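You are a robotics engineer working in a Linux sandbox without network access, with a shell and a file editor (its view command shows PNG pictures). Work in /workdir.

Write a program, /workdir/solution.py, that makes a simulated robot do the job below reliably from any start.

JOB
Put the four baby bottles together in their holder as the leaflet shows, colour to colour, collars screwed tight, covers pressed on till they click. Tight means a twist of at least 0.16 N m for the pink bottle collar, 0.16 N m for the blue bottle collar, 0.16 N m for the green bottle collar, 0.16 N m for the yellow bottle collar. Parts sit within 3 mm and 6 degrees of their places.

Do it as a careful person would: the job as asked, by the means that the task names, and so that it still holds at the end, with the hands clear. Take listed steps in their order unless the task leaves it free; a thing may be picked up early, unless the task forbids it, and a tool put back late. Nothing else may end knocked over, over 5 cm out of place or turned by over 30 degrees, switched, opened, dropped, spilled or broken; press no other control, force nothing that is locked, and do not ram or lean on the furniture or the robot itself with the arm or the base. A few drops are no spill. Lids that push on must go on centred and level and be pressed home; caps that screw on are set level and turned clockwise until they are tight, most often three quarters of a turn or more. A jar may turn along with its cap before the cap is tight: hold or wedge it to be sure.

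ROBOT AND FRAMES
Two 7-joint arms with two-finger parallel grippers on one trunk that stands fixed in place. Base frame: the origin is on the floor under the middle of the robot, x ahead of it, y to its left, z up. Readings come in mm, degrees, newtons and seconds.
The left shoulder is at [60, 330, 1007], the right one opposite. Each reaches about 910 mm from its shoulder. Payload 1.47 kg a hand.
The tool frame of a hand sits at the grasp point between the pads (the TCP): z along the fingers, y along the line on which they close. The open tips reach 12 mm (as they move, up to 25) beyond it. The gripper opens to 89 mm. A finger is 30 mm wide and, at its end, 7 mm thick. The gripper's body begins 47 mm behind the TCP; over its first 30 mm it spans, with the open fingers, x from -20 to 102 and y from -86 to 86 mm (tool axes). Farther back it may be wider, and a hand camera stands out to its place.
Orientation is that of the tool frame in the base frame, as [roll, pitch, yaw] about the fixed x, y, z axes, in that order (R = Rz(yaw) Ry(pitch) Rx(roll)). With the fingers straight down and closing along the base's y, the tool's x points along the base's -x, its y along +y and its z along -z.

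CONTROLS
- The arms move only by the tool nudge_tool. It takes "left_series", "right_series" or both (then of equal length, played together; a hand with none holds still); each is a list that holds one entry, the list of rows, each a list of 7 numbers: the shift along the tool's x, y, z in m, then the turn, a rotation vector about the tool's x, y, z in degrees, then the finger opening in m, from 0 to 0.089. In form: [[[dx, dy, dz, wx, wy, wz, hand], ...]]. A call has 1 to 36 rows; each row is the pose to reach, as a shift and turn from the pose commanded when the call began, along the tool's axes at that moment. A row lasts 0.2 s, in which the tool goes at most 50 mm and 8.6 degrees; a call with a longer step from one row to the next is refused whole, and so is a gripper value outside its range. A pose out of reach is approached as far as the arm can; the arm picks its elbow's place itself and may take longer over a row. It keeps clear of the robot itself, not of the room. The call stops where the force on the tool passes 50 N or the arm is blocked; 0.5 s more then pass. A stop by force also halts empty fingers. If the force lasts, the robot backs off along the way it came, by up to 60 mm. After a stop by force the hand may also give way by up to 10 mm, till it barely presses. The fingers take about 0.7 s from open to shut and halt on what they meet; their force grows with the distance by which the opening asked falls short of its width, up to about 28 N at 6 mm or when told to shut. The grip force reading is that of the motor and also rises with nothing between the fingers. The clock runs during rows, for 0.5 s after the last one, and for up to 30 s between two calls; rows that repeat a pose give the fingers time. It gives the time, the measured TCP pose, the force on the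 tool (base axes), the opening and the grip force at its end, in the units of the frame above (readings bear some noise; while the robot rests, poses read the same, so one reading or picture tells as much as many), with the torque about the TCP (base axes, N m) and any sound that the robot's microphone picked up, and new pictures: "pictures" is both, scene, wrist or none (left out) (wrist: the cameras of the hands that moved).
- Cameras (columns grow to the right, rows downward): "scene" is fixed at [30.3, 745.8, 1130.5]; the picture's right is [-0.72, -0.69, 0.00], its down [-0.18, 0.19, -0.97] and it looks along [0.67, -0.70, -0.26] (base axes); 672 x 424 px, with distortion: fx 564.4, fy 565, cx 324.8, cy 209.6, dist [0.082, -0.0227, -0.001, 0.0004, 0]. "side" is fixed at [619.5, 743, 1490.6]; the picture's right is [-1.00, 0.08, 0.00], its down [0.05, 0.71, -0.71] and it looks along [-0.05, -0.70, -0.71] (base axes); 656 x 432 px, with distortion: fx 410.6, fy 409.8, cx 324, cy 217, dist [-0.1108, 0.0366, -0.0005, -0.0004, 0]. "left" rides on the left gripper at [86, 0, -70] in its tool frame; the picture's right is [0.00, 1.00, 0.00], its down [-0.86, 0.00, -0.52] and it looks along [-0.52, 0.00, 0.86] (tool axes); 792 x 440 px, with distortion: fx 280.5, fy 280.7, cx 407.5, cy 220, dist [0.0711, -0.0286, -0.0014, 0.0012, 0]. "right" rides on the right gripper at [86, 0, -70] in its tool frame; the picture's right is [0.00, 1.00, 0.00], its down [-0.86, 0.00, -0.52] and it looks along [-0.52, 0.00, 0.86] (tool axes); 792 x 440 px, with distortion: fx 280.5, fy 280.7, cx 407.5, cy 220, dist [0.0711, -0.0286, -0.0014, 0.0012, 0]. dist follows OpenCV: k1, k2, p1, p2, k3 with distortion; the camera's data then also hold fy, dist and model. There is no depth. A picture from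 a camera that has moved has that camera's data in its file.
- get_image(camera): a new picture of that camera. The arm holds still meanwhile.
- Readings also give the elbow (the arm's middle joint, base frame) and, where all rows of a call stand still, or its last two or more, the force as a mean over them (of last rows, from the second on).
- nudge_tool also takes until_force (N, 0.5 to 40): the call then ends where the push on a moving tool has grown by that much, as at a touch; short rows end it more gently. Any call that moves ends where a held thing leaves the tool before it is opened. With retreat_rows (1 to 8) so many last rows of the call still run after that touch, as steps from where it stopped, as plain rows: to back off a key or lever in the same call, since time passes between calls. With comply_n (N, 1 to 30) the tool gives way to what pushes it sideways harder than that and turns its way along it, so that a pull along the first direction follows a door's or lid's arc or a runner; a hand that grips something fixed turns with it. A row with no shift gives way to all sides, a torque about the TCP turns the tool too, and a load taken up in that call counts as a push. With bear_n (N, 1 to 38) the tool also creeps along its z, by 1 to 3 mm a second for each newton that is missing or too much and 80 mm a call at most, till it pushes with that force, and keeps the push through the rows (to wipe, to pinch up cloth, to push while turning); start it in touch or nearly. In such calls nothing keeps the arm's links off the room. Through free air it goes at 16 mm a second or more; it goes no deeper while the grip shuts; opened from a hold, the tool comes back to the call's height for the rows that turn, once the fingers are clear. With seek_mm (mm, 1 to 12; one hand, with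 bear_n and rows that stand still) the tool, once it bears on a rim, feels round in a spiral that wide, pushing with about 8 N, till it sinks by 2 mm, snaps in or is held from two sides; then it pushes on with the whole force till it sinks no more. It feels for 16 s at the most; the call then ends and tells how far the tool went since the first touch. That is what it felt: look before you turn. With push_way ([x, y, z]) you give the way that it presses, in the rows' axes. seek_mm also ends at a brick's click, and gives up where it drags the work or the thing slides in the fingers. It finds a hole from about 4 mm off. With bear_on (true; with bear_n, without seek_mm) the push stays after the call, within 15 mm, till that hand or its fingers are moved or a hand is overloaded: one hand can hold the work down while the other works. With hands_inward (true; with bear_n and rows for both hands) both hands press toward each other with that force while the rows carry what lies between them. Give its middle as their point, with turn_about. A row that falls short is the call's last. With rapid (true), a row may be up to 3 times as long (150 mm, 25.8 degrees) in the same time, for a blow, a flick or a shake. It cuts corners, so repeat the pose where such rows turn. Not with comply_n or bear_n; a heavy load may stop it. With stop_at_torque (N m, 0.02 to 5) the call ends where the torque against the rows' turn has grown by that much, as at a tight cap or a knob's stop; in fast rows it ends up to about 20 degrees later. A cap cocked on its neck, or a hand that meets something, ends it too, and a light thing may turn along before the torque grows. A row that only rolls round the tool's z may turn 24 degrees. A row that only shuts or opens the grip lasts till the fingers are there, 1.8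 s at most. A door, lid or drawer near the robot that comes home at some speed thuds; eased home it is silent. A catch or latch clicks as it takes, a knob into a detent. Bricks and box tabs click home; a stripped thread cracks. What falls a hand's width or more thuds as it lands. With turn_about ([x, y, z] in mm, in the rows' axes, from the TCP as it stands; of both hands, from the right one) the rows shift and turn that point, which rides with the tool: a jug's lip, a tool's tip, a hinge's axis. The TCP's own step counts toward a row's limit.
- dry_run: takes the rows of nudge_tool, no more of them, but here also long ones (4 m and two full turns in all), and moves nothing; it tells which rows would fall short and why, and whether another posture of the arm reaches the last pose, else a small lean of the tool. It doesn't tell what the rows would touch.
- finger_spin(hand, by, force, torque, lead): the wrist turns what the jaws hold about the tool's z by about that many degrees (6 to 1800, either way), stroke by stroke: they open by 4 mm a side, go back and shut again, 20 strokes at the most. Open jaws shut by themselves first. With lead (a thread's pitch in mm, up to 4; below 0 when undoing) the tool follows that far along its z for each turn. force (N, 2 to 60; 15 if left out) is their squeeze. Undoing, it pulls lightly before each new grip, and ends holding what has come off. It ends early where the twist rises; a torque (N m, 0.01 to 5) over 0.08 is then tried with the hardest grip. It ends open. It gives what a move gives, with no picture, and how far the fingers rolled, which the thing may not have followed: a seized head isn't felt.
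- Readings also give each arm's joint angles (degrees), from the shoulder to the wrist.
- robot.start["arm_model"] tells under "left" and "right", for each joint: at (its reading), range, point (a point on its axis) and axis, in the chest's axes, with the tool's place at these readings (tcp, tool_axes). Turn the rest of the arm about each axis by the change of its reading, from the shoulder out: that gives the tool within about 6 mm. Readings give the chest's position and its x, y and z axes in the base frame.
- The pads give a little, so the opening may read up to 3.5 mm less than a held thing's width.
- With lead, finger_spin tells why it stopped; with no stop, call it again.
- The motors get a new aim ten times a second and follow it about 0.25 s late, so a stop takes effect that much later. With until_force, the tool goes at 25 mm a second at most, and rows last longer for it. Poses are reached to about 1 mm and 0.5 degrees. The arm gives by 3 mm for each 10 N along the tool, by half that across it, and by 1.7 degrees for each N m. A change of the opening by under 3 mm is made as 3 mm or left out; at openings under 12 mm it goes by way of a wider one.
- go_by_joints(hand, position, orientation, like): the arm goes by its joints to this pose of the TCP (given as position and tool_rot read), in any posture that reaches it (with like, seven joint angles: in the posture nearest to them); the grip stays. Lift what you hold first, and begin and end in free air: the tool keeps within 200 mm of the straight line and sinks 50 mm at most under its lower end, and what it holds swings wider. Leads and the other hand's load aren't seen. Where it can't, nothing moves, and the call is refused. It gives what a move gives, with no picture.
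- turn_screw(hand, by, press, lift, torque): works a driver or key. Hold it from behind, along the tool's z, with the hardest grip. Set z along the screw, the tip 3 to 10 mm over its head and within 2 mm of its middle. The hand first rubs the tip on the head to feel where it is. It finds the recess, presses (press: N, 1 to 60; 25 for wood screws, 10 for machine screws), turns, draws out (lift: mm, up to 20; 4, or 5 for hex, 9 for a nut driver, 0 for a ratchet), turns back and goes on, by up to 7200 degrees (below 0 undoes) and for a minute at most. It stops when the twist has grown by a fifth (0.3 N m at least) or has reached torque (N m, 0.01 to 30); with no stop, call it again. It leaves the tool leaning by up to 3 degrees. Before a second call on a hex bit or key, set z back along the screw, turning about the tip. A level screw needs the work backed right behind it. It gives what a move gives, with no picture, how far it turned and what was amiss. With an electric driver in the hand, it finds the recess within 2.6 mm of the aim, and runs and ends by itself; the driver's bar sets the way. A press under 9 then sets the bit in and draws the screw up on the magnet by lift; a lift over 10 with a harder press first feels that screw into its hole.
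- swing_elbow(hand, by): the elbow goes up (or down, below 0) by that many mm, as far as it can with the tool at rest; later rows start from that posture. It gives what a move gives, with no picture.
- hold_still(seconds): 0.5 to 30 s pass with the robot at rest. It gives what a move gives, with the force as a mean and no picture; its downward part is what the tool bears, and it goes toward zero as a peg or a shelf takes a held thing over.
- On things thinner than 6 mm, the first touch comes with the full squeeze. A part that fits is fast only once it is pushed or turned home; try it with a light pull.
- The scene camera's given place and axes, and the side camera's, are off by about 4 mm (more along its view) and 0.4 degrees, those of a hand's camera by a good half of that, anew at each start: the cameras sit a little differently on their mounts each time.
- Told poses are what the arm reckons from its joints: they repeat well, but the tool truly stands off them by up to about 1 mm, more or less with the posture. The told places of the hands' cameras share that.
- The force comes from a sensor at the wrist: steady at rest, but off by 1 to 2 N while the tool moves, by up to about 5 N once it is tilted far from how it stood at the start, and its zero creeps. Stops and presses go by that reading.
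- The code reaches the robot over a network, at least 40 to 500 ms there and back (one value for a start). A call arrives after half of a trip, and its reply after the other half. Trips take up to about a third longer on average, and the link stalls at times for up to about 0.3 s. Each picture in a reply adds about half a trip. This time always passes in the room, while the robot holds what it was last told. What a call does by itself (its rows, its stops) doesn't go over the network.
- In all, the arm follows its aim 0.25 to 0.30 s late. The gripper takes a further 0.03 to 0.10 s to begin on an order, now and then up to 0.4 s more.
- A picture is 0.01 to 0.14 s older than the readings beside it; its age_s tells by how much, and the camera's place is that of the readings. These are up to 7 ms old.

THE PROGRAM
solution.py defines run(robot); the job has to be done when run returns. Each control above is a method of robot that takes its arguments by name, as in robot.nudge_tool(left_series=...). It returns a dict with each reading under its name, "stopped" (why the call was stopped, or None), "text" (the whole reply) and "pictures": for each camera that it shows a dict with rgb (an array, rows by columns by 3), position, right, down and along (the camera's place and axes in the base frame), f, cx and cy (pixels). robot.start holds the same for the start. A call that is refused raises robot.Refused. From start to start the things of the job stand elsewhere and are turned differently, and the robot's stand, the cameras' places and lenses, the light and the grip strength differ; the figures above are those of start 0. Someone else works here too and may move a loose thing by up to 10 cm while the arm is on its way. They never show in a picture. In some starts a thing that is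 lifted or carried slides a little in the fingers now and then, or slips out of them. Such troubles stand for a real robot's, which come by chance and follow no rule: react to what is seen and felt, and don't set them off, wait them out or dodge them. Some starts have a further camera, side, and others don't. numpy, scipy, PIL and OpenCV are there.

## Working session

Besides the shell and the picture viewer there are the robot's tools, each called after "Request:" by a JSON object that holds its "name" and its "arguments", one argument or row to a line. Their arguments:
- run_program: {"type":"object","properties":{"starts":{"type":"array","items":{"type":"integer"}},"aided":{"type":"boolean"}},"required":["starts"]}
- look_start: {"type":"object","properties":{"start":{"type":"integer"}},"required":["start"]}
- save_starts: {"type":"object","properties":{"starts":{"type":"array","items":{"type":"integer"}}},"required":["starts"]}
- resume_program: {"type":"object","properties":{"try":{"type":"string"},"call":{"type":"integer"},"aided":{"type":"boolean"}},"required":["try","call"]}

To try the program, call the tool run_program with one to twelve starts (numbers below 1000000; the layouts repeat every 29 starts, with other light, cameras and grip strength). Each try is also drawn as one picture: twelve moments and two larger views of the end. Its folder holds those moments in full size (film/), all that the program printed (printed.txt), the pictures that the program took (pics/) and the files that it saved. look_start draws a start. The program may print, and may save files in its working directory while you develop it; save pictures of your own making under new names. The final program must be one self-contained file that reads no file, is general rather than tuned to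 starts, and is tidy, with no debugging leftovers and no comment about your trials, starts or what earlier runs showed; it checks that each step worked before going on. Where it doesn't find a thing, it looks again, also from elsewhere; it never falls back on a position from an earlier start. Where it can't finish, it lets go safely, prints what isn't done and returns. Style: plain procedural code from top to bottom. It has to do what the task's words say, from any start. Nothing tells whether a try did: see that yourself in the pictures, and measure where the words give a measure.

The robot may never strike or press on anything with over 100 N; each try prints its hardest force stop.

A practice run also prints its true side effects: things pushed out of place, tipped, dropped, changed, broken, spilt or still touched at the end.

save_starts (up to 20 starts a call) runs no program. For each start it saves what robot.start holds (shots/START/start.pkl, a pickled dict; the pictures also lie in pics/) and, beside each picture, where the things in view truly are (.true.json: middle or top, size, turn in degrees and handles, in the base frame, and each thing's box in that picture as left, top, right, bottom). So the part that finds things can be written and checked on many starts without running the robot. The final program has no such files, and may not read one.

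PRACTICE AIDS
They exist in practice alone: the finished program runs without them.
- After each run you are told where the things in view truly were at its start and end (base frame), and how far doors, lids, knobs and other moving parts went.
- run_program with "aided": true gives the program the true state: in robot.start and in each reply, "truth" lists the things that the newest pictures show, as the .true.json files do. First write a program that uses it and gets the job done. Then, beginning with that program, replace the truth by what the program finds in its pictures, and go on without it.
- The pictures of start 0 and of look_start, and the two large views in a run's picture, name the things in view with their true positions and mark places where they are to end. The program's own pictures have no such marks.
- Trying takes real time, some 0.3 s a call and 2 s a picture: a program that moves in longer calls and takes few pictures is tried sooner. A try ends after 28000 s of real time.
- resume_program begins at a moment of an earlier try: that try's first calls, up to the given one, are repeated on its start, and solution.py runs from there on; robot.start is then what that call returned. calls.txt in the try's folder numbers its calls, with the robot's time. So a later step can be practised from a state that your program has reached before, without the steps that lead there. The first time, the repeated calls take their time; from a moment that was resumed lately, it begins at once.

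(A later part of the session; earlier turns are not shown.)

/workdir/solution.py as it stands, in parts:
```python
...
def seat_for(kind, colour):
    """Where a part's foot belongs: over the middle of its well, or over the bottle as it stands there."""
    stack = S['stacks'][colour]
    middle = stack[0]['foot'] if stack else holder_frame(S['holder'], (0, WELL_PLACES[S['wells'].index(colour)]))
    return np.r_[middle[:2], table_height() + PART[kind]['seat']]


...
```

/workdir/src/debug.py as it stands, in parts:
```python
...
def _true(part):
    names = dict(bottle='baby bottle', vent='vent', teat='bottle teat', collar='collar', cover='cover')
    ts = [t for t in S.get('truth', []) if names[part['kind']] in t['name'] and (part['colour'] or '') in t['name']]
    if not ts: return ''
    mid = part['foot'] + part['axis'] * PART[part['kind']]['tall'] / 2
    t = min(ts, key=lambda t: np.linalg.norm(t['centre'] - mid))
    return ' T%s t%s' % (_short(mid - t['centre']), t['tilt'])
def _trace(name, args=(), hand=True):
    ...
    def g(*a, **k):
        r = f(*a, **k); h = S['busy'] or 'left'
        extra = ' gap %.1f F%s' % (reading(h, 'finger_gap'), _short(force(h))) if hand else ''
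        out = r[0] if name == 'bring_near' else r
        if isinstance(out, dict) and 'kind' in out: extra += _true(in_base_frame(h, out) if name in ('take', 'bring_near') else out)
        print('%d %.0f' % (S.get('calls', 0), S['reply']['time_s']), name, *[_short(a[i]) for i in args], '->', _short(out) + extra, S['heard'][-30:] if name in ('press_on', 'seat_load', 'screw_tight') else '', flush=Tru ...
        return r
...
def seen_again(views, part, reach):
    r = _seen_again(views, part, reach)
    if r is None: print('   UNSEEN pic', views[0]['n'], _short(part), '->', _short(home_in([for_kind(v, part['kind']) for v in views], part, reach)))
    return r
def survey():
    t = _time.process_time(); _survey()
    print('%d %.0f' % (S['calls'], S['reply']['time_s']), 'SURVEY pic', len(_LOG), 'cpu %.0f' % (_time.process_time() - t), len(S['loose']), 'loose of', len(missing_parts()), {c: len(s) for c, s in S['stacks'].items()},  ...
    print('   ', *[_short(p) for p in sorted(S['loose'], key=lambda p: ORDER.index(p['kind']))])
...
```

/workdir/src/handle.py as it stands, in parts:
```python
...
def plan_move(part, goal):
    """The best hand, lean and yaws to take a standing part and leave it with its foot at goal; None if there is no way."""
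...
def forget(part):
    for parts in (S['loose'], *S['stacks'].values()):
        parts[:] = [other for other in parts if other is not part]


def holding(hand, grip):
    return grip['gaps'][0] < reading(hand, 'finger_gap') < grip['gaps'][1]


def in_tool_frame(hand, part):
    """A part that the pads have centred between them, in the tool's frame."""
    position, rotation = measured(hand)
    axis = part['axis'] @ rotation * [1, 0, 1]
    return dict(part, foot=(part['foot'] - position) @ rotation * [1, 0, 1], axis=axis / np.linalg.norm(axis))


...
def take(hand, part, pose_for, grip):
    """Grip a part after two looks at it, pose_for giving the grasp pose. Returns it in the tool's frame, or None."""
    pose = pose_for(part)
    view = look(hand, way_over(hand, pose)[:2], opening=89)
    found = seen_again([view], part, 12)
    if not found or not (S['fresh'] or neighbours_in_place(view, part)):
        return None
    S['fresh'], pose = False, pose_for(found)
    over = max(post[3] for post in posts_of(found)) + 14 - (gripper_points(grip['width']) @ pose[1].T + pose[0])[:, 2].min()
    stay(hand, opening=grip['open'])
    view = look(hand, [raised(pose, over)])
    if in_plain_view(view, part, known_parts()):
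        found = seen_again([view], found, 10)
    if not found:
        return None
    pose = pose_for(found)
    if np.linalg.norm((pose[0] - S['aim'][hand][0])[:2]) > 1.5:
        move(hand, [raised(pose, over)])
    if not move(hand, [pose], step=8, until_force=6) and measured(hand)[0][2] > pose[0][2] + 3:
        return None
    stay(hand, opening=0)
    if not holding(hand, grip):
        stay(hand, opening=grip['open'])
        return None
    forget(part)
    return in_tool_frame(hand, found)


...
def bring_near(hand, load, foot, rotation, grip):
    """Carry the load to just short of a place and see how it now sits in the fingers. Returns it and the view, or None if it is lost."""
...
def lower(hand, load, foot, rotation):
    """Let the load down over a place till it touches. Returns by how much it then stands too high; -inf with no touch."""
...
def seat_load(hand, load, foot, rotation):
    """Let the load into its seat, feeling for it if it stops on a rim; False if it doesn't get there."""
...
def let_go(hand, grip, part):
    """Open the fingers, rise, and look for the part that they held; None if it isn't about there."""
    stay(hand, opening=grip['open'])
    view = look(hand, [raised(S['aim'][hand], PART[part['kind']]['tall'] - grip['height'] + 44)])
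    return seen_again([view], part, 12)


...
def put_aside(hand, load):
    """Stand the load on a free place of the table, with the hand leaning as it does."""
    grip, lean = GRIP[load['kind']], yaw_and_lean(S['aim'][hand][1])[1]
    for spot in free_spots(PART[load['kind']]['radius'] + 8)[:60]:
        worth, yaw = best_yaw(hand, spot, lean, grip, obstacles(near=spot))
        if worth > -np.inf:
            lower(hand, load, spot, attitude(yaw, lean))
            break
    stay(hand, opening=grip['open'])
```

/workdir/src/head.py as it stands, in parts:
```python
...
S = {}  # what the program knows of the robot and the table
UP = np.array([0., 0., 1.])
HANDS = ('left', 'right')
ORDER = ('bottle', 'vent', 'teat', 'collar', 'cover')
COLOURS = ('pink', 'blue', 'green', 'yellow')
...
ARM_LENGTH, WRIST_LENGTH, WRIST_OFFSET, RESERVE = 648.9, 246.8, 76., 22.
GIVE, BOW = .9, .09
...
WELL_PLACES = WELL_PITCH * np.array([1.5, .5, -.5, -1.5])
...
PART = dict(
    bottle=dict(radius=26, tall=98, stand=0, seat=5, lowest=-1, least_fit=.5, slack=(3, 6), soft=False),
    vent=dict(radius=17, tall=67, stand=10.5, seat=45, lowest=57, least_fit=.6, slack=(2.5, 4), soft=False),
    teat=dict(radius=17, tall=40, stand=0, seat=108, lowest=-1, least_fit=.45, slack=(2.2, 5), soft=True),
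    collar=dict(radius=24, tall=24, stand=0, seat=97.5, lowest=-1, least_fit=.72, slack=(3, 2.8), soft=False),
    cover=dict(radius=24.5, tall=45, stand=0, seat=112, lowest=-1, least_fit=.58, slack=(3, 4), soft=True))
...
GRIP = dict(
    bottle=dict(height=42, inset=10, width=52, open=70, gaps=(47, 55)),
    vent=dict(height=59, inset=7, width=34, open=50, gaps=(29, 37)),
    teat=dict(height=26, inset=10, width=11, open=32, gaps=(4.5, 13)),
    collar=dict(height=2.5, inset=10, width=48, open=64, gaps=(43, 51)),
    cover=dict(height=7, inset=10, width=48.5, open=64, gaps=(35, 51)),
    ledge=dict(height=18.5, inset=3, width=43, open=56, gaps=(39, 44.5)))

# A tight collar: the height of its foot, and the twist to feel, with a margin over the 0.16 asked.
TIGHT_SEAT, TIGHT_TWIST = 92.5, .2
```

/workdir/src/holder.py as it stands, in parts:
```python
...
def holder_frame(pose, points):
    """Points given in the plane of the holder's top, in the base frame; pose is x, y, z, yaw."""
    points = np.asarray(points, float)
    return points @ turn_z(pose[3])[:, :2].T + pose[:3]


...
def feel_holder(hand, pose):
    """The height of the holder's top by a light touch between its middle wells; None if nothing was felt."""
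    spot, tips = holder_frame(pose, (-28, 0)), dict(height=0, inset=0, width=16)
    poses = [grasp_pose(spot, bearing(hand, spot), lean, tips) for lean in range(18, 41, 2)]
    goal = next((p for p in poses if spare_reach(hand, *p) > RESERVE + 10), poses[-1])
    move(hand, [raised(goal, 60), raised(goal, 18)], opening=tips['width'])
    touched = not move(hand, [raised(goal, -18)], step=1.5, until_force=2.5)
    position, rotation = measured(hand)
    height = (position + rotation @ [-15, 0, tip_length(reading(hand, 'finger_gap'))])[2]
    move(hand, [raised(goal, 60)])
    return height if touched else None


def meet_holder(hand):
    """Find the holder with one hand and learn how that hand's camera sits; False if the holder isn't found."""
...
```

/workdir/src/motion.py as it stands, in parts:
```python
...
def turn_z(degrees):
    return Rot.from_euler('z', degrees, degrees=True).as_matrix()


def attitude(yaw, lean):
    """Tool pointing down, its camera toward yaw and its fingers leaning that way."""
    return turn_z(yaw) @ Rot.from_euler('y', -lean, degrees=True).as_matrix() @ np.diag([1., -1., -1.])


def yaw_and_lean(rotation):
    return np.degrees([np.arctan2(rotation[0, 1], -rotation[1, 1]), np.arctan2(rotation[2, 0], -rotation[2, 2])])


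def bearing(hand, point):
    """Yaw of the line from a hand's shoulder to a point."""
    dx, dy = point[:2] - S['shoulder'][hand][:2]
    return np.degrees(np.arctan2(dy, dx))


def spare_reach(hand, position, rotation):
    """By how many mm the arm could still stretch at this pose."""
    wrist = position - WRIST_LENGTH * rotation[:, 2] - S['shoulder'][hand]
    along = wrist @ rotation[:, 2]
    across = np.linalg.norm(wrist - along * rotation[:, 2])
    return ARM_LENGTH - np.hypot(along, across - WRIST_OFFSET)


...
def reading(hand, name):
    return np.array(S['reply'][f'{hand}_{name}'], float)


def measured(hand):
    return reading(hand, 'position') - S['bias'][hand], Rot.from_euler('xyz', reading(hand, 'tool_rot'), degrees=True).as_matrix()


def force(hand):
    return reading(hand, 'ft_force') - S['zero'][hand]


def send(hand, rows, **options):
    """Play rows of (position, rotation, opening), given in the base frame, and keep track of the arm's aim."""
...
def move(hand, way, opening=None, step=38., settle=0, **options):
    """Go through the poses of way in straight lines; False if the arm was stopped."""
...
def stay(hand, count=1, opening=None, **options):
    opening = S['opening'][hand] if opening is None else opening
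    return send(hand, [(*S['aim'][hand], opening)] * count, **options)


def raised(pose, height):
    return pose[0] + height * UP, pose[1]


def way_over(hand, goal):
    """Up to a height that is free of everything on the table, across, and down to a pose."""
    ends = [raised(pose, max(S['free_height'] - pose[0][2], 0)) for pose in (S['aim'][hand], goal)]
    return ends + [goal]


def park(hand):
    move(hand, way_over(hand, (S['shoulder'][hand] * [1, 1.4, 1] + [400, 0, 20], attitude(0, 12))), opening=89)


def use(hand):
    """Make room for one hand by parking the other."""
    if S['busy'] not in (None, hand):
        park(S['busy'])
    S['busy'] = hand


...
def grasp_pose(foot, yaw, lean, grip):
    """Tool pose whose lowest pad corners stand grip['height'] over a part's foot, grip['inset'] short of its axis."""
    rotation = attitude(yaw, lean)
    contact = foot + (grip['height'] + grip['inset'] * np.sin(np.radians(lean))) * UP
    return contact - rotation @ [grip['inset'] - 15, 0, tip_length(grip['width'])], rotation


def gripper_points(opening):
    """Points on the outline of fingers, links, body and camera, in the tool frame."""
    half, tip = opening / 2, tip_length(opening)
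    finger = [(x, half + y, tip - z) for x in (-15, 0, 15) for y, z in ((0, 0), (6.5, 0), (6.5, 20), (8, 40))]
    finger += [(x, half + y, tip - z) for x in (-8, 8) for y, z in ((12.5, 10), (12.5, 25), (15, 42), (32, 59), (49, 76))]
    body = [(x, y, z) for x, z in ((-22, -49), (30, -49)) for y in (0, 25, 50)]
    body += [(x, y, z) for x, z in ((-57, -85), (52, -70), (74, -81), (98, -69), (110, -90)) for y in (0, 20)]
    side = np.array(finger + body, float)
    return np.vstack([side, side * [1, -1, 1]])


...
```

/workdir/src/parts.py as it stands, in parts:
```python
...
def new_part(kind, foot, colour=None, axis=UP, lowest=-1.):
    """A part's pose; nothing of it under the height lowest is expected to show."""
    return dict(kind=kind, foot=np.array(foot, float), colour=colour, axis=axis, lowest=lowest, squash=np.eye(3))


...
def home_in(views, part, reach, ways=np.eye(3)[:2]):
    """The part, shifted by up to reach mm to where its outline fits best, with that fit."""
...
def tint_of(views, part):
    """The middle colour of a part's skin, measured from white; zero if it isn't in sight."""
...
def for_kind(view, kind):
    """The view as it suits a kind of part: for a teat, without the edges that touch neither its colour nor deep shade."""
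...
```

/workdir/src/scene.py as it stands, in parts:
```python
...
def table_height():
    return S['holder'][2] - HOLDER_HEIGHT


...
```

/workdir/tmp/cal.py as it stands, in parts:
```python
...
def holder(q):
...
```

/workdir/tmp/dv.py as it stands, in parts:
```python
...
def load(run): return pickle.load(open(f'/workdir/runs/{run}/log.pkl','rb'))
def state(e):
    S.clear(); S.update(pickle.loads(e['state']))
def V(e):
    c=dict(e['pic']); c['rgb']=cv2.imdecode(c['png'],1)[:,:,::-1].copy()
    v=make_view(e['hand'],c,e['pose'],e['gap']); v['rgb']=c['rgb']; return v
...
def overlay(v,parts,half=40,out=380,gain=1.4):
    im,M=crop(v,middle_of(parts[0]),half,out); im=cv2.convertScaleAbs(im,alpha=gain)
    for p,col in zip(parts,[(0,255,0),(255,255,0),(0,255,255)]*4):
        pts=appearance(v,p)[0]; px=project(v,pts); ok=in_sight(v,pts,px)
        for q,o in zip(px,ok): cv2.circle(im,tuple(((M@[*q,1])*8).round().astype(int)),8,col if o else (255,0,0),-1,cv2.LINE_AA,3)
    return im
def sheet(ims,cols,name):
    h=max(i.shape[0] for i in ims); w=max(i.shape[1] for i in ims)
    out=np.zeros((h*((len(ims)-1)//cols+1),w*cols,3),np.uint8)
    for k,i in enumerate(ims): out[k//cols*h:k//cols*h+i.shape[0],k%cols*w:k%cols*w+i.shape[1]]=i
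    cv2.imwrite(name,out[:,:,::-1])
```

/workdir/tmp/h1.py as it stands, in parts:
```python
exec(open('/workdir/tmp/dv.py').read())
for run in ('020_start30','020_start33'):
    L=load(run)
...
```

```bash
cd /workdir
cat > tmp/e1.py <<'E'
exec(open('/workdir/tmp/dv.py').read())
NAME=dict(bottle='baby bottle',vent='vent',teat='bottle teat',collar='collar',cover='cover')
import re
res={}
ims=[]
for run in ['020_start30']+['021_start%d'%s for s in range(33,39)]:
    L=load(run)
    for e in L:
        if not e['tag'].startswith('bring_near'): continue
        state(e); v=V(e)
        ahead=e['pose'][0][:2]+40*turn_z(bearing(e['hand'],e['pose'][0]))[:2,0]
        col=min(COLOURS,key=lambda c:abs(holder_frame(S['holder'],(0,WELL_PLACES[S['wells'].index(c)]))[1]-ahead[1]))
        st=S['stacks'][col]
        if not st: continue
        tb=min([t for t in e['truth'] if 'baby' in t['name']] or [None],key=lambda t:t and abs(t['centre'][1]-st[0]['foot'][1]))
        if not tb or abs(tb['centre'][1]-st[0]['foot'][1])>9: continue
        T=np.array(tb['centre'][:2]); off=S['holder'][:2]-[751.1,105.1]
        top=st[-1]; f=home_in([for_kind(v,top['kind'])],top,5)
        res.setdefault((top['kind'],e['hand']),[]).append([*(st[0]['foot'][:2]-T-off),*(top['foot'][:2]-T-off),*(f['foot'][:2]-T-off),f['fit']])
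        if run=='021_start35' and col in('blue','yellow'): ims.append(overlay(v,[f],70,320))
for k,r in sorted(res.items()):
    r=np.array(r); print(k,len(r),'bottle',r[:,:2].mean(0),r[:,:2].std(0),'top',r[:,2:4].mean(0),r[:,2:4].std(0),'now',r[:,4:6].mean(0),r[:,4:6].std(0),'fit',np.percentile(r[:,6],[0,20,50]))
sheet(ims[:8],4,'tmp/o.png')
E
python tmp/e1.py
```

```text
('bottle', 'left') 8 bottle [0.68 0.02] [0.31 0.31] top [0.68 0.02] [0.31 0.31] now [0.51 0.07] [1.42 0.53] fit [0.52 0.58 0.66]
('bottle', 'right') 21 bottle [ 0.47 -0.09] [0.29 0.31] top [ 0.47 -0.09] [0.29 0.31] now [ 0.84 -0.22] [0.75 0.6 ] fit [0.55 0.62 0.67]
('collar', 'left') 23 bottle [ 0.89 -0.05] [0.75 0.85] top [0.24 0.09] [0.7  0.82] now [-0.17  0.02] [0.46 0.38] fit [0.77 0.82 0.89]
('collar', 'right') 3 bottle [ 0.74 -0.2 ] [0.7  0.24] top [ 0.13 -0.37] [0.56 1.08] now [ 0.92 -0.37] [0.02 0.28] fit [0.9  0.9  0.91]
('teat', 'left') 25 bottle [ 0.16 -0.12] [0.41 0.39] top [ 0.82 -0.07] [0.61 0.49] now [ 0.64 -0.36] [0.59 0.53] fit [0.84 0.9  0.94]
('teat', 'right') 3 bottle [ 0.07 -0.2 ] [0.54 0.24] top [ 0.54 -0.01] [0.82 0.28] now [ 0.82 -0.44] [0.87 0.68] fit [0.97 0.97 0.98]
('vent', 'left') 26 bottle [ 0.16 -0.13] [0.43 0.39] top [0.46 0.25] [0.42 0.6 ] now [0.63 0.35] [0.42 0.54] fit [0.62 0.83 0.92]
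('vent', 'right') 2 bottle [ 0.05 -0.05] [0.34 0.15] top [0.19 0.34] [0.47 0.29] now [0.19 0.94] [0.47 0.4 ] fit [0.97 0.98 0.98]
```

View /workdir/tmp/o.png

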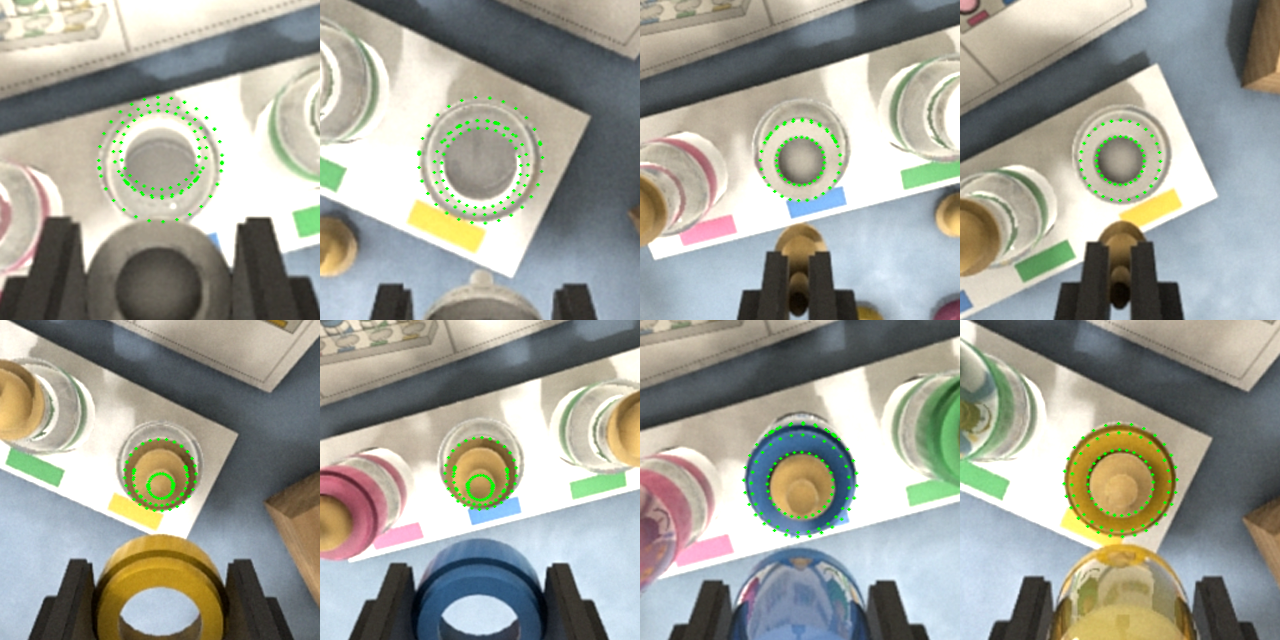

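```bash
cd /workdir && python - <<'E'
s=open('src/head.py').read()
s=s.replace("""    ledge=dict(height=18.5, inset=3, width=43, open=56, gaps=(39, 44.5)))""","""    ledge=dict(height=18.4, inset=3, width=42, open=56, gaps=(39, 44.5)),
    tips=dict(height=0, inset=0, width=16, open=16))""")
s=s.replace("""# A tight collar: the height of its foot, and the twist to feel, with a margin over the 0.16 asked.
TIGHT_SEAT, TIGHT_TWIST = 92.5, .2""","""# A tight collar: the height of its foot, and the twist to feel, with a margin over the 0.16 asked.
TIGHT_SEAT, TIGHT_TWIST = 92.5, .21
# The pushes down and outward that wedge a bottle in its well while its collar is turned.
WEDGE_DOWN, WEDGE_OUT = 31, 7""")
open('src/head.py','w').write(s)

s=open('src/holder.py').read()
s=s.replace("""    spot, tips = holder_frame(pose, (-28, 0)), dict(height=0, inset=0, width=16)
    poses = [grasp_pose(spot, bearing(hand, spot), lean, tips) for lean in range(18, 41, 2)]
    goal = next((p for p in poses if spare_reach(hand, *p) > RESERVE + 10), poses[-1])
    move(hand, [raised(goal, 60), raised(goal, 18)], opening=tips['width'])
""","""    goal = touch_pose(hand, holder_frame(pose, (-28, 0)))
    move(hand, [raised(goal, 60), raised(goal, 18)], opening=GRIP['tips']['open'])
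""")
open('src/holder.py','w').write(s)

s=open('src/motion.py').read()
s=s.replace('''def gripper_points(opening):''','''def touch_pose(hand, spot):
    """The most upright pose within easy reach that sets the fingertips on a spot."""
    poses = [grasp_pose(spot, bearing(hand, spot), lean, GRIP['tips']) for lean in range(18, 41, 2)]
    return next((pose for pose in poses if spare_reach(hand, *pose) > RESERVE + 10), poses[-1])


def gripper_points(opening):''')
open('src/motion.py','w').write(s)

s=open('src/handle.py').read()
s=s.replace("""    if not move(hand, [pose], step=8, until_force=6) and measured(hand)[0][2] > pose[0][2] + 3:
        return None
    stay(hand, opening=0)
    if not holding(hand, grip):
        stay(hand, opening=grip['open'])
        return None
    forget(part)
    return in_tool_frame(hand, found)
""","""    if move(hand, [pose], step=8, until_force=6) or measured(hand)[0][2] < pose[0][2] + 3:
        stay(hand, opening=0)
        if holding(hand, grip):
            forget(part)
            return in_tool_frame(hand, found)
        stay(hand, opening=grip['open'])
    move(hand, [raised(pose, over)])
    return None
""")
s=s.replace("""            lower(hand, load, spot, attitude(yaw, lean))
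            break
    stay(hand, opening=grip['open'])
""","""            lower(hand, load, spot, attitude(yaw, lean))
            break
    stay(hand, opening=grip['open'])
    move(hand, [raised(S['aim'][hand], 70)])
""")
open('src/handle.py','w').write(s)
E
cat > src/fasten.py <<'E'

# ---------------------------------------------------------------- screwing and pressing

def bear(hand, foot, yaws, grip, push):
    """Push down with the grip on the upright line through foot while turning through yaws; False if the arm was stopped.

    The arm bows outward under a push, so it aims inward by a part of that."""
    height, lean = S['aim'][hand][0][2], yaw_and_lean(S['aim'][hand][1])[1]
    centre = foot - BOW * push * outward(hand, foot)
    poses = [grasp_pose(centre, yaw, lean, grip) for yaw in yaws]
    return send(hand, [(np.r_[position[:2], height], rotation, S['opening'][hand]) for position, rotation in poses], bear_n=push)


def ease(hand, foot, grip):
    """Take the push off and bring the bottle upright again."""
    for _ in range(2):
        if bear(hand, foot, [yaw_and_lean(S['aim'][hand][1])[0]] * 7, grip, 1):
            break


def twist(hand, foot, rest):
    """The twist that holds the hand back from turning clockwise about the upright line through foot."""
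    return (reading(hand, 'ft_torque') - rest + np.cross(measured(hand)[0] - foot, force(hand)) / 1000)[2]


def land_on_ledge(hand, foot, yaw, lean):
    """Swing to a yaw and set the fingertips on a collar's ledge. Returns whether they got there, and how high its foot seems to be."""
    grip = GRIP['ledge']
    swing = np.linspace(yaw_and_lean(S['aim'][hand][1])[0], yaw, 13)
    move(hand, [grasp_pose(foot + 3.5 * UP, turn, lean, grip) for turn in swing], opening=grip['open'])
    stay(hand, opening=grip['width'])
    S['zero'][hand] = reading(hand, 'ft_force').clip(-4, 4)
    if not holding(hand, grip):
        stay(hand, opening=grip['open'])
        return False, foot[2] + 3
    pose = grasp_pose(foot, yaw, lean, grip)
    touched = not move(hand, [raised(pose, -6)], step=.8, until_force=3)
    return touched, foot[2] + measured(hand)[0][2] - pose[0][2]


def stroke(hand, foot, yaws, push):
    """Grip the collar over its ledge and turn it through the yaws, wedging its bottle. Returns the twists felt at those reached."""
    grip, rest, twists, centre = GRIP['ledge'], reading(hand, 'ft_torque'), [], foot
    stay(hand, opening=grip['width'] - 7)
    if holding(hand, grip):
        if bear(hand, foot, [yaws[0]] * 8, grip, push):
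            for start, end in zip(yaws, yaws[1:]):
                centre = centre + outward(hand, foot) * np.clip((WEDGE_OUT + force(hand) @ outward(hand, foot)) / 7, -.8, .8)
                if not (holding(hand, grip) and bear(hand, centre, np.linspace(start, end, 5)[1:], grip, push)):
                    break
                twists.append(twist(hand, foot, rest))
        ease(hand, foot, grip)
    stay(hand, opening=grip['open'])
    return np.array(twists)


def screw_tight(collar):
    """Turn a collar down till its twist tells that it is tight; False if it doesn't get there."""
    foot, span, grip = collar['foot'].copy(), 44, GRIP['ledge']

    def reaches(hand, lean):
        poses = [grasp_pose(foot, bearing(hand, foot) + turn, lean, grip) for turn in (-span, 0, span)]
        return min(spare_reach(hand, *pose) for pose in poses) > RESERVE

    lean, _, hand = min(((lean, hand != S['busy'], hand) for hand, lean in product(HANDS, range(20, 41, 2)) if reaches(hand, lean)),
                        default=(40, 0, S['busy']))
    use(hand)
    yaws = bearing(hand, foot) + np.linspace(span, -span, 5)
    move(hand, way_over(hand, raised(grasp_pose(foot, yaws[0], lean, grip), 30)), opening=grip['open'])
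    tight_height, push, free, felt = table_height() + TIGHT_SEAT, WEDGE_DOWN, [], 0
    for _ in range(20):
        landed, height = land_on_ledge(hand, foot, yaws[0], lean)
        foot[2] = np.clip(height, tight_height - 2, tight_height + 12)
        twists = stroke(hand, foot, yaws, push) if landed else np.zeros(0)
        if len(twists) == len(yaws) - 1 and len(free) < 5:
            free.append(twists)
        idle = np.median(free, axis=0).clip(-.08, .06) if free else np.zeros(len(yaws))
        felt += np.sum(twists - idle[:len(twists)] > TIGHT_TWIST)
        if felt >= 3:
            break
    collar['foot'] = np.r_[foot[:2], np.clip(foot[2], tight_height, None)]
    seen = let_go(hand, grip, collar)
    collar['foot'] = seen['foot'] if seen else collar['foot']
    return felt > 0 and foot[2] < tight_height + 2.5


def press(hand, foot, grip, pushes):
    """Push a cover home, harder each time till it clicks; False if it doesn't."""
    S['heard'] = ''
    for push in pushes:
        if not clicked():
            bear(hand, foot, [yaw_and_lean(S['aim'][hand][1])[0]] * 10, grip, push)
    ease(hand, foot, grip)
    return clicked()


def press_top(cover):
    """Push a cover home with the fingertips on its top."""
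    top = cover['foot'] + PART['cover']['tall'] * UP
    hand = min(HANDS, key=lambda hand: np.linalg.norm(top - S['shoulder'][hand]))
    use(hand)
    pose = touch_pose(hand, top)
    move(hand, way_over(hand, raised(pose, 12)), opening=GRIP['tips']['open'])
    S['zero'][hand] = reading(hand, 'ft_force').clip(-4, 4)
    home = not move(hand, [raised(pose, -7)], step=2, until_force=3) and press(hand, top, GRIP['tips'], (28, 34, 38))
    move(hand, [raised(pose, 30)])
    return home


def clicked():
    return 'snap' in S['heard'] or 'click' in S['heard']
E
cat > src/main.py <<'E'

# ---------------------------------------------------------------- the job

def best_plan(parts, goal):
    plans = [plan for plan in (plan_move(part, goal) for part in parts) if plan]
    return max(plans, key=lambda plan: plan['worth'], default=None)


def plan_step(kind, colour):
    """A move that puts the next part on a bottle; a vent may come from a bottle that the other arm can serve anew."""
    parts = [part for part in S['loose'] if part['kind'] == kind and part['colour'] in (None, colour)]
    plan = best_plan(parts, seat_for(kind, colour))
    if plan is None and kind == 'vent':
        lent = [stack[-1] for other, stack in S['stacks'].items() if len(stack) == 2]
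        plan = best_plan(lent, seat_for(kind, colour)) if parts else None
    return plan


def seat_on(hand, load, colour, rotation):
    """Carry the load to a bottle and let it into its seat. Returns the seat, or None once the load is lost or put aside."""
    kind, stack = load['kind'], S['stacks'][colour]
    for _ in range(3):
        seat = seat_for(kind, colour)
        load, view = bring_near(hand, load, seat, rotation, GRIP[kind])
        if load is None:
            return None
        if len(stack) > 1:
            below = seen_again([view], stack[-1], 5)
            if below is None:
                break
            seat[:2] += (below['foot'] - seat)[:2] / 2
        if seat_load(hand, load, seat, rotation):
            return seat
    put_aside(hand, load)
    return None


def put_on(plan, colour):
    """Carry out a move onto a bottle and check it. False if the table may now be otherwise than noted."""
    hand, kind, stack = plan['hand'], plan['part']['kind'], S['stacks'][colour]
    grip = GRIP[kind]
    use(hand)
    S['heard'] = ''
    load = take(hand, plan['part'], lambda found: grasp_pose(found['foot'], plan['take_yaw'], plan['lean'], grip), grip)
    seat = load and seat_on(hand, load, colour, attitude(plan['leave_yaw'], plan['lean']))
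    if seat is None:
        return False
    part = seated_part(kind, colour)
    if kind == 'cover' and (clicked() or press(hand, seat, grip, (20, 27))):
        part['fast'] = True
    found = let_go(hand, grip, dict(part, foot=seat))
    miss = np.linalg.norm(found['foot'] - seat) if found else np.inf
    if kind == 'teat' and 1.7 + S['tries'][kind, colour] / 2 < miss < 12:
        S['loose'].append(found)
        return True
    stack.append(found if miss < 6 else part)
    return miss < 6


def fasten(stack):
    """Screw down or press home a bottle's top part, unless that is done."""
    top = stack[-1]
    if top['kind'] == 'collar' and 'fast' not in top:
        top['fast'] = screw_tight(top)
    if top['kind'] == 'cover' and 'fast' not in top:
        top['fast'] = press_top(top)


def open_steps():
    """The next step of each unfinished bottle, in the leaflet's order; of one kind, the bottle farthest from those parts first."""
    def distance(kind, colour):
        return sum(np.linalg.norm(part['foot'] - seat_for(kind, colour)) for part in S['loose'] if part['kind'] == kind)

    steps = [(ORDER[len(stack)], colour) for colour, stack in S['stacks'].items() if len(stack) < len(ORDER)]
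    return sorted((step for step in steps if S['tries'].get(step, 0) < 5), key=lambda step: (ORDER.index(step[0]), -distance(*step)))


def assemble():
    survey()
    while open_steps():
        steps = [step for step in open_steps() if step[0] == open_steps()[0][0]]
        step, plan = next(((step, plan) for step in steps for plan in [plan_step(*step)] if plan), (steps[0], None))
        S['tries'][step] = S['tries'].get(step, 0) + (1 if plan else 2)
        if not (plan and put_on(plan, step[1])):
            survey()
        for stack in filter(None, S['stacks'].values()):
            fasten(stack)


def report():
    undone = [f'{colour} bottle: {", ".join(ORDER[len(stack):])} not put on' for colour, stack in S['stacks'].items() if len(stack) < len(ORDER)]
    undone += [f'{colour} {part["kind"]}: not known to be {"tight" if part["kind"] == "collar" else "clicked home"}'
               for colour, stack in S['stacks'].items() for part in stack[3:] if not part.get('fast')]
    print('Not done - ' + '; '.join(undone) if undone else 'All four bottles are put together.')


def run(robot):
    S.clear()
    S.update(robot=robot, reply=robot.start, heard='', busy=None, aim={}, white={}, shoulder={}, tries={}, loose=[],
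             stacks={colour: [] for colour in COLOURS}, opening=dict.fromkeys(HANDS, 89), agreed=dict.fromkeys(HANDS, 1),
             bias=dict.fromkeys(HANDS, np.zeros(3)), zero=dict.fromkeys(HANDS, np.zeros(3)), mount=dict.fromkeys(HANDS, np.zeros(6)))
    for hand in HANDS:
        S['shoulder'][hand] = np.add(robot.start['chest position'], robot.start['arm_model'][hand]['point'][0])
        home = S['shoulder'][hand] * [1, 1.2, 1] + [440, 0, 20]
        orientation = Rot.from_matrix(attitude(0, 12)).as_euler('xyz', degrees=True)
        S['reply'] = robot.go_by_joints(hand=hand, position=home.tolist(), orientation=orientation.tolist(), like=[0, 0, 0, 120, 0, 50, 0])
        S['aim'][hand], S['free_height'] = measured(hand), home[2] - 40
    if all(meet_holder(hand) for hand in HANDS):
        assemble()
    if S['busy']:
        park(S['busy'])
    report()
E
cat > tmp/e2.py <<'E'
# multi-view fits and colours of the stacks' parts in surveys
exec(open('/workdir/tmp/dv.py').read())
LOW=dict(bottle=25,vent=57,teat=2)
for run in ['020_start33']+['021_start%d'%s for s in (33,34,36,37,38)]:
    L=load(run); idx=[i for i,e in enumerate(L) if 'survey' in e['tag']]; last=None
    for k in idx[::8]:
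        state(L[k+7]); vs=[V(e) for e in L[k:k+8]]; key=[len(s) for s in S['stacks'].values()]
        if key==last: continue
        last=key
        for c,st in S['stacks'].items():
            mid=st[0]['foot'] if st else holder_frame(S['holder'],(0,WELL_PLACES[S['wells'].index(c)])); o=[]
            for kind in ORDER:
                p=new_part(kind,np.r_[mid[:2],table_height()+PART[kind]['seat']-(2.5 if kind=='collar' else 0)],lowest=LOW.get(kind,-1))
                f=home_in([for_kind(v,kind) for v in vs],p,4,np.eye(3)); t=tint_of(vs,f)
                o.append('%s %.2f z%+.0f h%4.0f s%.2f'%(kind[:3],f['fit'],f['foot'][2]-p['foot'][2],np.degrees(np.arctan2(t[1],t[0])),np.hypot(*t[:2])))
            print(run[-2:],c[:2],len(st),' | '.join(o))
E
python tmp/e2.py 2>&1 | awk 'NR<=72'
```

```text
33 pi 0 bot 0.17 z-6 h  91 s0.00 | ven 0.13 z-1 h 177 s0.00 | tea 0.00 z-6 h-151 s0.00 | col 0.13 z-5 h  99 s0.00 | cov 0.17 z+4 h  96 s0.00
33 bl 0 bot 0.13 z+0 h 115 s0.00 | ven 0.09 z-5 h 159 s0.00 | tea 0.00 z-6 h-149 s0.00 | col 0.12 z+5 h 155 s0.00 | cov 0.11 z-4 h 159 s0.00
33 gr 0 bot 0.11 z-6 h 109 s0.01 | ven 0.04 z-2 h 145 s0.00 | tea 0.00 z-6 h 154 s0.00 | col 0.13 z+2 h 158 s0.00 | cov 0.15 z-4 h 169 s0.00
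33 ye 0 bot 0.22 z-6 h 169 s0.00 | ven 0.18 z-4 h-135 s0.01 | tea 0.00 z-5 h-137 s0.01 | col 0.19 z+1 h 171 s0.00 | cov 0.20 z-6 h-153 s0.00
33 pi 4 bot 0.53 z+4 h  -1 s0.34 | ven 0.54 z+4 h  13 s0.36 | tea 0.42 z+0 h  70 s0.38 | col 0.88 z-3 h   2 s0.38 | cov 0.39 z+0 h   9 s0.12
33 bl 3 bot 0.49 z+4 h-122 s0.53 | ven 0.53 z+7 h-123 s0.63 | tea 0.44 z+0 h  74 s0.32 | col 0.98 z+2 h-123 s0.61 | cov 0.35 z+4 h-178 s0.10
33 gr 4 bot 0.49 z+1 h 164 s0.35 | ven 0.51 z+6 h 153 s0.38 | tea 0.48 z+0 h  76 s0.37 | col 0.84 z-2 h 161 s0.39 | cov 0.37 z-6 h 143 s0.21
33 ye 4 bot 0.52 z+5 h  80 s0.61 | ven 0.55 z+6 h  81 s0.85 | tea 0.63 z+0 h  74 s0.43 | col 0.97 z-2 h  81 s0.85 | cov 0.31 z-4 h  73 s0.38
33 pi 4 bot 0.54 z+4 h  -0 s0.33 | ven 0.56 z+4 h  15 s0.35 | tea 0.44 z+0 h  70 s0.37 | col 0.88 z-3 h   2 s0.38 | cov 0.37 z+1 h   9 s0.12
33 bl 0 bot 0.50 z+4 h-122 s0.53 | ven 0.55 z+7 h-123 s0.64 | tea 0.44 z+0 h  74 s0.32 | col 0.97 z+2 h-123 s0.62 | cov 0.36 z+5 h 180 s0.09
33 gr 4 bot 0.47 z+1 h 164 s0.35 | ven 0.49 z+6 h 152 s0.37 | tea 0.48 z+0 h  76 s0.37 | col 0.83 z-2 h 161 s0.39 | cov 0.36 z-5 h 142 s0.20
33 ye 4 bot 0.53 z+4 h  80 s0.64 | ven 0.53 z+6 h  81 s0.86 | tea 0.61 z+0 h  74 s0.43 | col 0.97 z-3 h  81 s0.85 | cov 0.33 z-1 h  70 s0.32
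33 pi 0 bot 0.16 z-2 h 119 s0.00 | ven 0.12 z-3 h 168 s0.00 | tea 0.00 z-6 h-160 s0.00 | col 0.13 z-4 h  97 s0.00 | cov 0.16 z+0 h  95 s0.00
33 bl 0 bot 0.16 z-6 h 136 s0.00 | ven 0.10 z-7 h 142 s0.00 | tea 0.00 z-6 h-159 s0.00 | col 0.13 z+5 h 124 s0.00 | cov 0.13 z-5 h 137 s0.00
33 gr 0 bot 0.11 z-6 h 141 s0.00 | ven 0.04 z+2 h 155 s0.00 | tea 0.00 z-6 h 131 s0.00 | col 0.12 z+2 h 152 s0.00 | cov 0.15 z-1 h 146 s0.00
33 ye 0 bot 0.22 z-6 h  97 s0.00 | ven 0.19 z+2 h-132 s0.01 | tea -0.00 z-5 h-134 s0.01 | col 0.18 z-0 h 161 s0.00 | cov 0.20 z-4 h-151 s0.00
33 pi 5 bot 0.47 z+4 h   0 s0.33 | ven 0.29 z+5 h   1 s0.25 | tea 0.02 z+3 h  13 s0.26 | col 0.44 z+5 h   2 s0.24 | cov 0.74 z-1 h   8 s0.25
33 bl 4 bot 0.50 z+4 h-123 s0.50 | ven 0.60 z+7 h-123 s0.60 | tea 0.47 z+0 h  74 s0.33 | col 0.93 z+1 h-123 s0.61 | cov 0.39 z-6 h-179 s0.09
33 gr 4 bot 0.48 z+5 h 164 s0.38 | ven 0.49 z+7 h 154 s0.39 | tea 0.47 z+0 h  76 s0.37 | col 0.86 z-2 h 162 s0.40 | cov 0.34 z+0 h 126 s0.16
33 ye 4 bot 0.51 z+4 h  81 s0.63 | ven 0.51 z+3 h  82 s0.90 | tea 0.66 z+1 h  74 s0.44 | col 0.97 z+1 h  82 s0.88 | cov 0.32 z-6 h  74 s0.40
33 pi 5 bot 0.46 z+4 h   0 s0.33 | ven 0.28 z+5 h   1 s0.25 | tea 0.01 z+3 h  13 s0.26 | col 0.45 z+5 h   1 s0.24 | cov 0.74 z-1 h   8 s0.25
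33 bl 3 bot 0.49 z+4 h-123 s0.49 | ven 0.59 z+7 h-123 s0.61 | tea 0.46 z+0 h  74 s0.33 | col 0.92 z+1 h-123 s0.61 | cov 0.37 z-3 h 180 s0.09
33 gr 4 bot 0.49 z+5 h 164 s0.36 | ven 0.51 z+7 h 155 s0.39 | tea 0.48 z+0 h  76 s0.37 | col 0.87 z-1 h 162 s0.39 | cov 0.37 z+2 h 128 s0.16
33 ye 3 bot 0.52 z+4 h  80 s0.62 | ven 0.52 z+7 h  82 s0.92 | tea 0.66 z+0 h  74 s0.44 | col 0.98 z+1 h  82 s0.88 | cov 0.34 z-6 h  74 s0.40
34 pi 0 bot 0.18 z-6 h  70 s0.01 | ven 0.15 z-2 h 112 s0.00 | tea 0.00 z-6 h  99 s0.00 | col 0.15 z-3 h  68 s0.00 | cov 0.19 z+4 h  65 s0.00
34 bl 0 bot 0.15 z-6 h  79 s0.01 | ven 0.10 z-1 h  88 s0.00 | tea 0.00 z-6 h  84 s0.00 | col 0.12 z+3 h  80 s0.00 | cov 0.11 z+3 h  75 s0.00
34 gr 0 bot 0.10 z-1 h  84 s0.01 | ven 0.07 z-4 h  83 s0.01 | tea 0.00 z-6 h  79 s0.01 | col 0.12 z+3 h  79 s0.00 | cov 0.13 z-2 h  76 s0.00
34 ye 0 bot 0.20 z-6 h  91 s0.01 | ven 0.19 z+2 h 163 s0.00 | tea 0.00 z+2 h 141 s0.00 | col 0.19 z-5 h  87 s0.00 | cov 0.20 z+3 h  85 s0.00
34 pi 3 bot 0.60 z+4 h   1 s0.35 | ven 0.67 z+1 h  74 s0.36 | tea 0.99 z+0 h  74 s0.39 | col 0.37 z-1 h  69 s0.01 | cov 0.23 z+4 h  71 s0.02
34 bl 3 bot 0.57 z+1 h-118 s0.45 | ven 0.68 z+2 h  75 s0.38 | tea 0.91 z+1 h  75 s0.40 | col 0.36 z-6 h  79 s0.02 | cov 0.29 z-2 h  69 s0.03
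34 gr 3 bot 0.59 z+4 h 159 s0.34 | ven 0.63 z+1 h  74 s0.35 | tea 0.86 z+1 h  75 s0.40 | col 0.31 z-4 h  92 s0.03 | cov 0.27 z-3 h  73 s0.07
34 ye 4 bot 0.48 z+3 h  80 s0.66 | ven 0.50 z+6 h  82 s0.94 | tea 0.57 z+1 h  74 s0.45 | col 0.95 z+3 h  82 s0.89 | cov 0.30 z-6 h  74 s0.40
34 pi 4 bot 0.48 z+5 h  -1 s0.31 | ven 0.57 z+5 h  12 s0.36 | tea 0.43 z+0 h  70 s0.37 | col 0.92 z-0 h   2 s0.38 | cov 0.41 z+1 h   9 s0.12
34 bl 4 bot 0.52 z+5 h-121 s0.53 | ven 0.58 z+7 h-121 s0.51 | tea 0.44 z+1 h  74 s0.33 | col 0.90 z-1 h-123 s0.60 | cov 0.37 z+1 h  90 s0.00
34 gr 3 bot 0.10 z-5 h  75 s0.02 | ven 0.06 z+2 h  80 s0.01 | tea 0.04 z+3 h  69 s0.01 | col 0.09 z-2 h  75 s0.01 | cov 0.08 z+0 h  76 s0.01
34 ye 3 bot 0.49 z+1 h  80 s0.71 | ven 0.49 z+6 h  82 s0.96 | tea 0.54 z+1 h  74 s0.45 | col 0.93 z+3 h  82 s0.89 | cov 0.33 z-6 h  74 s0.41
34 pi 4 bot 0.49 z+4 h  -1 s0.32 | ven 0.55 z+5 h  12 s0.36 | tea 0.42 z-0 h  70 s0.37 | col 0.90 z-1 h   2 s0.38 | cov 0.37 z+0 h   9 s0.12
34 bl 4 bot 0.50 z+4 h-121 s0.53 | ven 0.55 z+7 h-121 s0.50 | tea 0.44 z+0 h  74 s0.33 | col 0.90 z-2 h-123 s0.60 | cov 0.36 z+0 h  77 s0.00
34 gr 0 bot 0.10 z-4 h  77 s0.01 | ven 0.10 z-2 h  80 s0.01 | tea 0.05 z-2 h  77 s0.01 | col 0.08 z-2 h  78 s0.01 | cov 0.18 z-2 h  82 s0.01
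34 ye 3 bot 0.51 z+3 h  81 s0.75 | ven 0.50 z+6 h  82 s0.96 | tea 0.56 z+0 h  74 s0.45 | col 0.97 z+3 h  82 s0.90 | cov 0.32 z-4 h  73 s0.39
36 pi 0 bot 0.15 z-2 h  72 s0.01 | ven 0.11 z-1 h  66 s0.00 | tea 0.03 z+4 h  70 s0.00 | col 0.13 z-1 h  65 s0.01 | cov 0.19 z-1 h  67 s0.01
36 bl 0 bot 0.15 z-6 h  80 s0.01 | ven 0.10 z-6 h  75 s0.00 | tea 0.00 z-6 h  71 s0.00 | col 0.11 z-5 h  74 s0.00 | cov 0.10 z-1 h  73 s0.00
36 gr 0 bot 0.14 z-4 h  73 s0.01 | ven 0.12 z+7 h  76 s0.01 | tea 0.00 z-4 h  76 s0.01 | col 0.13 z+1 h  72 s0.00 | cov 0.18 z+1 h  76 s0.01
36 ye 0 bot 0.20 z-4 h  79 s0.01 | ven 0.19 z+0 h  95 s0.00 | tea -0.00 z-2 h 130 s0.00 | col 0.18 z-2 h  74 s0.00 | cov 0.21 z+2 h  78 s0.00
36 pi 0 bot 0.17 z-6 h  68 s0.01 | ven 0.12 z-1 h  72 s0.00 | tea 0.03 z+5 h  76 s0.00 | col 0.12 z+0 h  64 s0.01 | cov 0.20 z-1 h  71 s0.01
36 bl 0 bot 0.14 z+1 h  85 s0.01 | ven 0.10 z-3 h  90 s0.01 | tea 0.00 z-6 h 102 s0.01 | col 0.12 z-4 h  90 s0.01 | cov 0.13 z-2 h  98 s0.01
36 gr 1 bot 0.75 z+0 h 159 s0.36 | ven 0.38 z-5 h  92 s0.02 | tea 0.03 z-6 h  90 s0.02 | col 0.33 z-7 h  96 s0.02 | cov 0.17 z-1 h  89 s0.02
36 ye 1 bot 0.69 z-1 h  80 s0.66 | ven 0.36 z-3 h  87 s0.02 | tea 0.00 z-0 h  88 s0.02 | col 0.34 z-6 h  87 s0.02 | cov 0.21 z-5 h  88 s0.02
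36 pi 5 bot 0.47 z+4 h  -0 s0.33 | ven 0.35 z+3 h   0 s0.26 | tea 0.01 z+0 h  11 s0.27 | col 0.48 z-3 h   0 s0.26 | cov 0.72 z-1 h   8 s0.26
36 bl 4 bot 0.41 z+4 h-124 s0.39 | ven 0.57 z+6 h-124 s0.64 | tea 0.40 z+0 h  74 s0.32 | col 0.95 z+2 h-123 s0.62 | cov 0.35 z+4 h-169 s0.10
36 gr 4 bot 0.46 z+4 h 161 s0.34 | ven 0.48 z+7 h 155 s0.42 | tea 0.47 z+0 h  76 s0.38 | col 0.82 z+2 h 161 s0.41 | cov 0.38 z-2 h 138 s0.21
36 ye 4 bot 0.48 z+5 h  80 s0.67 | ven 0.48 z+5 h  82 s0.96 | tea 0.59 z+1 h  74 s0.45 | col 0.96 z+2 h  82 s0.94 | cov 0.35 z-6 h  73 s0.41
36 pi 5 bot 0.48 z+4 h  -0 s0.34 | ven 0.36 z+4 h   0 s0.26 | tea 0.01 z+3 h  10 s0.27 | col 0.49 z-3 h   0 s0.26 | cov 0.73 z-0 h   8 s0.26
36 bl 0 bot 0.40 z+4 h-127 s0.42 | ven 0.56 z+6 h-123 s0.64 | tea 0.39 z-0 h  74 s0.32 | col 0.94 z+2 h-123 s0.63 | cov 0.38 z-6 h-146 s0.15
36 gr 3 bot 0.47 z+4 h 162 s0.36 | ven 0.49 z+7 h 155 s0.42 | tea 0.45 z+0 h  76 s0.38 | col 0.82 z+2 h 160 s0.41 | cov 0.37 z-5 h 135 s0.20
36 ye 3 bot 0.46 z+6 h  79 s0.62 | ven 0.48 z+3 h  82 s0.98 | tea 0.57 z+0 h  74 s0.45 | col 0.94 z+2 h  82 s0.94 | cov 0.35 z-4 h  73 s0.40
37 pi 0 bot 0.19 z-6 h  56 s0.01 | ven 0.13 z+6 h 180 s0.00 | tea 0.00 z-1 h  66 s0.00 | col 0.13 z-1 h  86 s0.00 | cov 0.20 z-5 h  61 s0.00
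37 bl 0 bot 0.14 z+0 h  78 s0.00 | ven 0.11 z-7 h  67 s0.00 | tea 0.00 z-6 h -90 s0.00 | col 0.11 z+7 h-152 s0.00 | cov 0.10 z-3 h-176 s0.00
37 gr 0 bot 0.11 z-6 h  66 s0.01 | ven 0.05 z-1 h  69 s0.00 | tea 0.00 z-6 h  60 s0.00 | col 0.09 z+5 h  63 s0.00 | cov 0.13 z-4 h  61 s0.00
37 ye 0 bot 0.21 z-6 h  70 s0.01 | ven 0.17 z-1 h-108 s0.00 | tea 0.01 z-4 h-125 s0.00 | col 0.21 z+0 h  63 s0.00 | cov 0.22 z+2 h 100 s0.00
37 pi 5 bot 0.45 z+4 h  -1 s0.33 | ven 0.32 z+5 h   3 s0.27 | tea 0.02 z+0 h  14 s0.27 | col 0.46 z+1 h   2 s0.26 | cov 0.73 z+1 h   9 s0.26
37 bl 5 bot 0.39 z+4 h-125 s0.39 | ven 0.30 z+4 h-117 s0.30 | tea 0.03 z-1 h-118 s0.24 | col 0.45 z-3 h-117 s0.30 | cov 0.71 z-1 h-117 s0.27
37 gr 4 bot 0.45 z+4 h 156 s0.27 | ven 0.46 z+7 h 154 s0.40 | tea 0.46 z+0 h  76 s0.37 | col 0.81 z+2 h 159 s0.39 | cov 0.34 z-5 h 125 s0.18
37 ye 4 bot 0.45 z+4 h  81 s0.69 | ven 0.50 z+6 h  82 s0.91 | tea 0.61 z+0 h  74 s0.44 | col 0.94 z-1 h  82 s0.91 | cov 0.34 z+3 h  69 s0.31
37 pi 5 bot 0.45 z+4 h  -1 s0.33 | ven 0.26 z-3 h   7 s0.27 | tea 0.02 z+4 h  13 s0.27 | col 0.44 z+1 h   2 s0.26 | cov 0.73 z+1 h   9 s0.26
37 bl 5 bot 0.41 z+0 h-126 s0.36 | ven 0.29 z+3 h-117 s0.30 | tea 0.03 z-2 h-118 s0.24 | col 0.44 z-3 h-117 s0.30 | cov 0.71 z-0 h-117 s0.27
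37 gr 3 bot 0.44 z+4 h 157 s0.28 | ven 0.44 z+7 h 154 s0.40 | tea 0.47 z+0 h  76 s0.37 | col 0.84 z+2 h 159 s0.39 | cov 0.32 z-3 h 125 s0.18
37 ye 4 bot 0.46 z+5 h  80 s0.65 | ven 0.52 z+6 h  82 s0.91 | tea 0.60 z+0 h  74 s0.44 | col 0.92 z-1 h  82 s0.91 | cov 0.33 z-6 h  74 s0.39
37 pi 5 bot 0.46 z+4 h  -1 s0.33 | ven 0.31 z+5 h   4 s0.27 | tea 0.02 z+4 h  12 s0.27 | col 0.45 z+0 h   2 s0.26 | cov 0.74 z+2 h   9 s0.26
37 bl 5 bot 0.41 z+1 h-124 s0.36 | ven 0.28 z+3 h-118 s0.29 | tea 0.03 z-2 h-118 s0.24 | col 0.44 z-3 h-116 s0.30 | cov 0.70 z-1 h-118 s0.27
37 gr 0 bot 0.45 z+4 h 155 s0.27 | ven 0.38 z+4 h 153 s0.38 | tea 0.46 z+0 h  76 s0.37 | col 0.84 z+2 h 160 s0.39 | cov 0.35 z-6 h 129 s0.19
37 ye 4 bot 0.47 z+5 h  81 s0.71 | ven 0.49 z+3 h  82 s0.92 | tea 0.61 z+0 h  74 s0.44 | col 0.93 z-0 h  82 s0.91 | cov 0.34 z-6 h  74 s0.39
```

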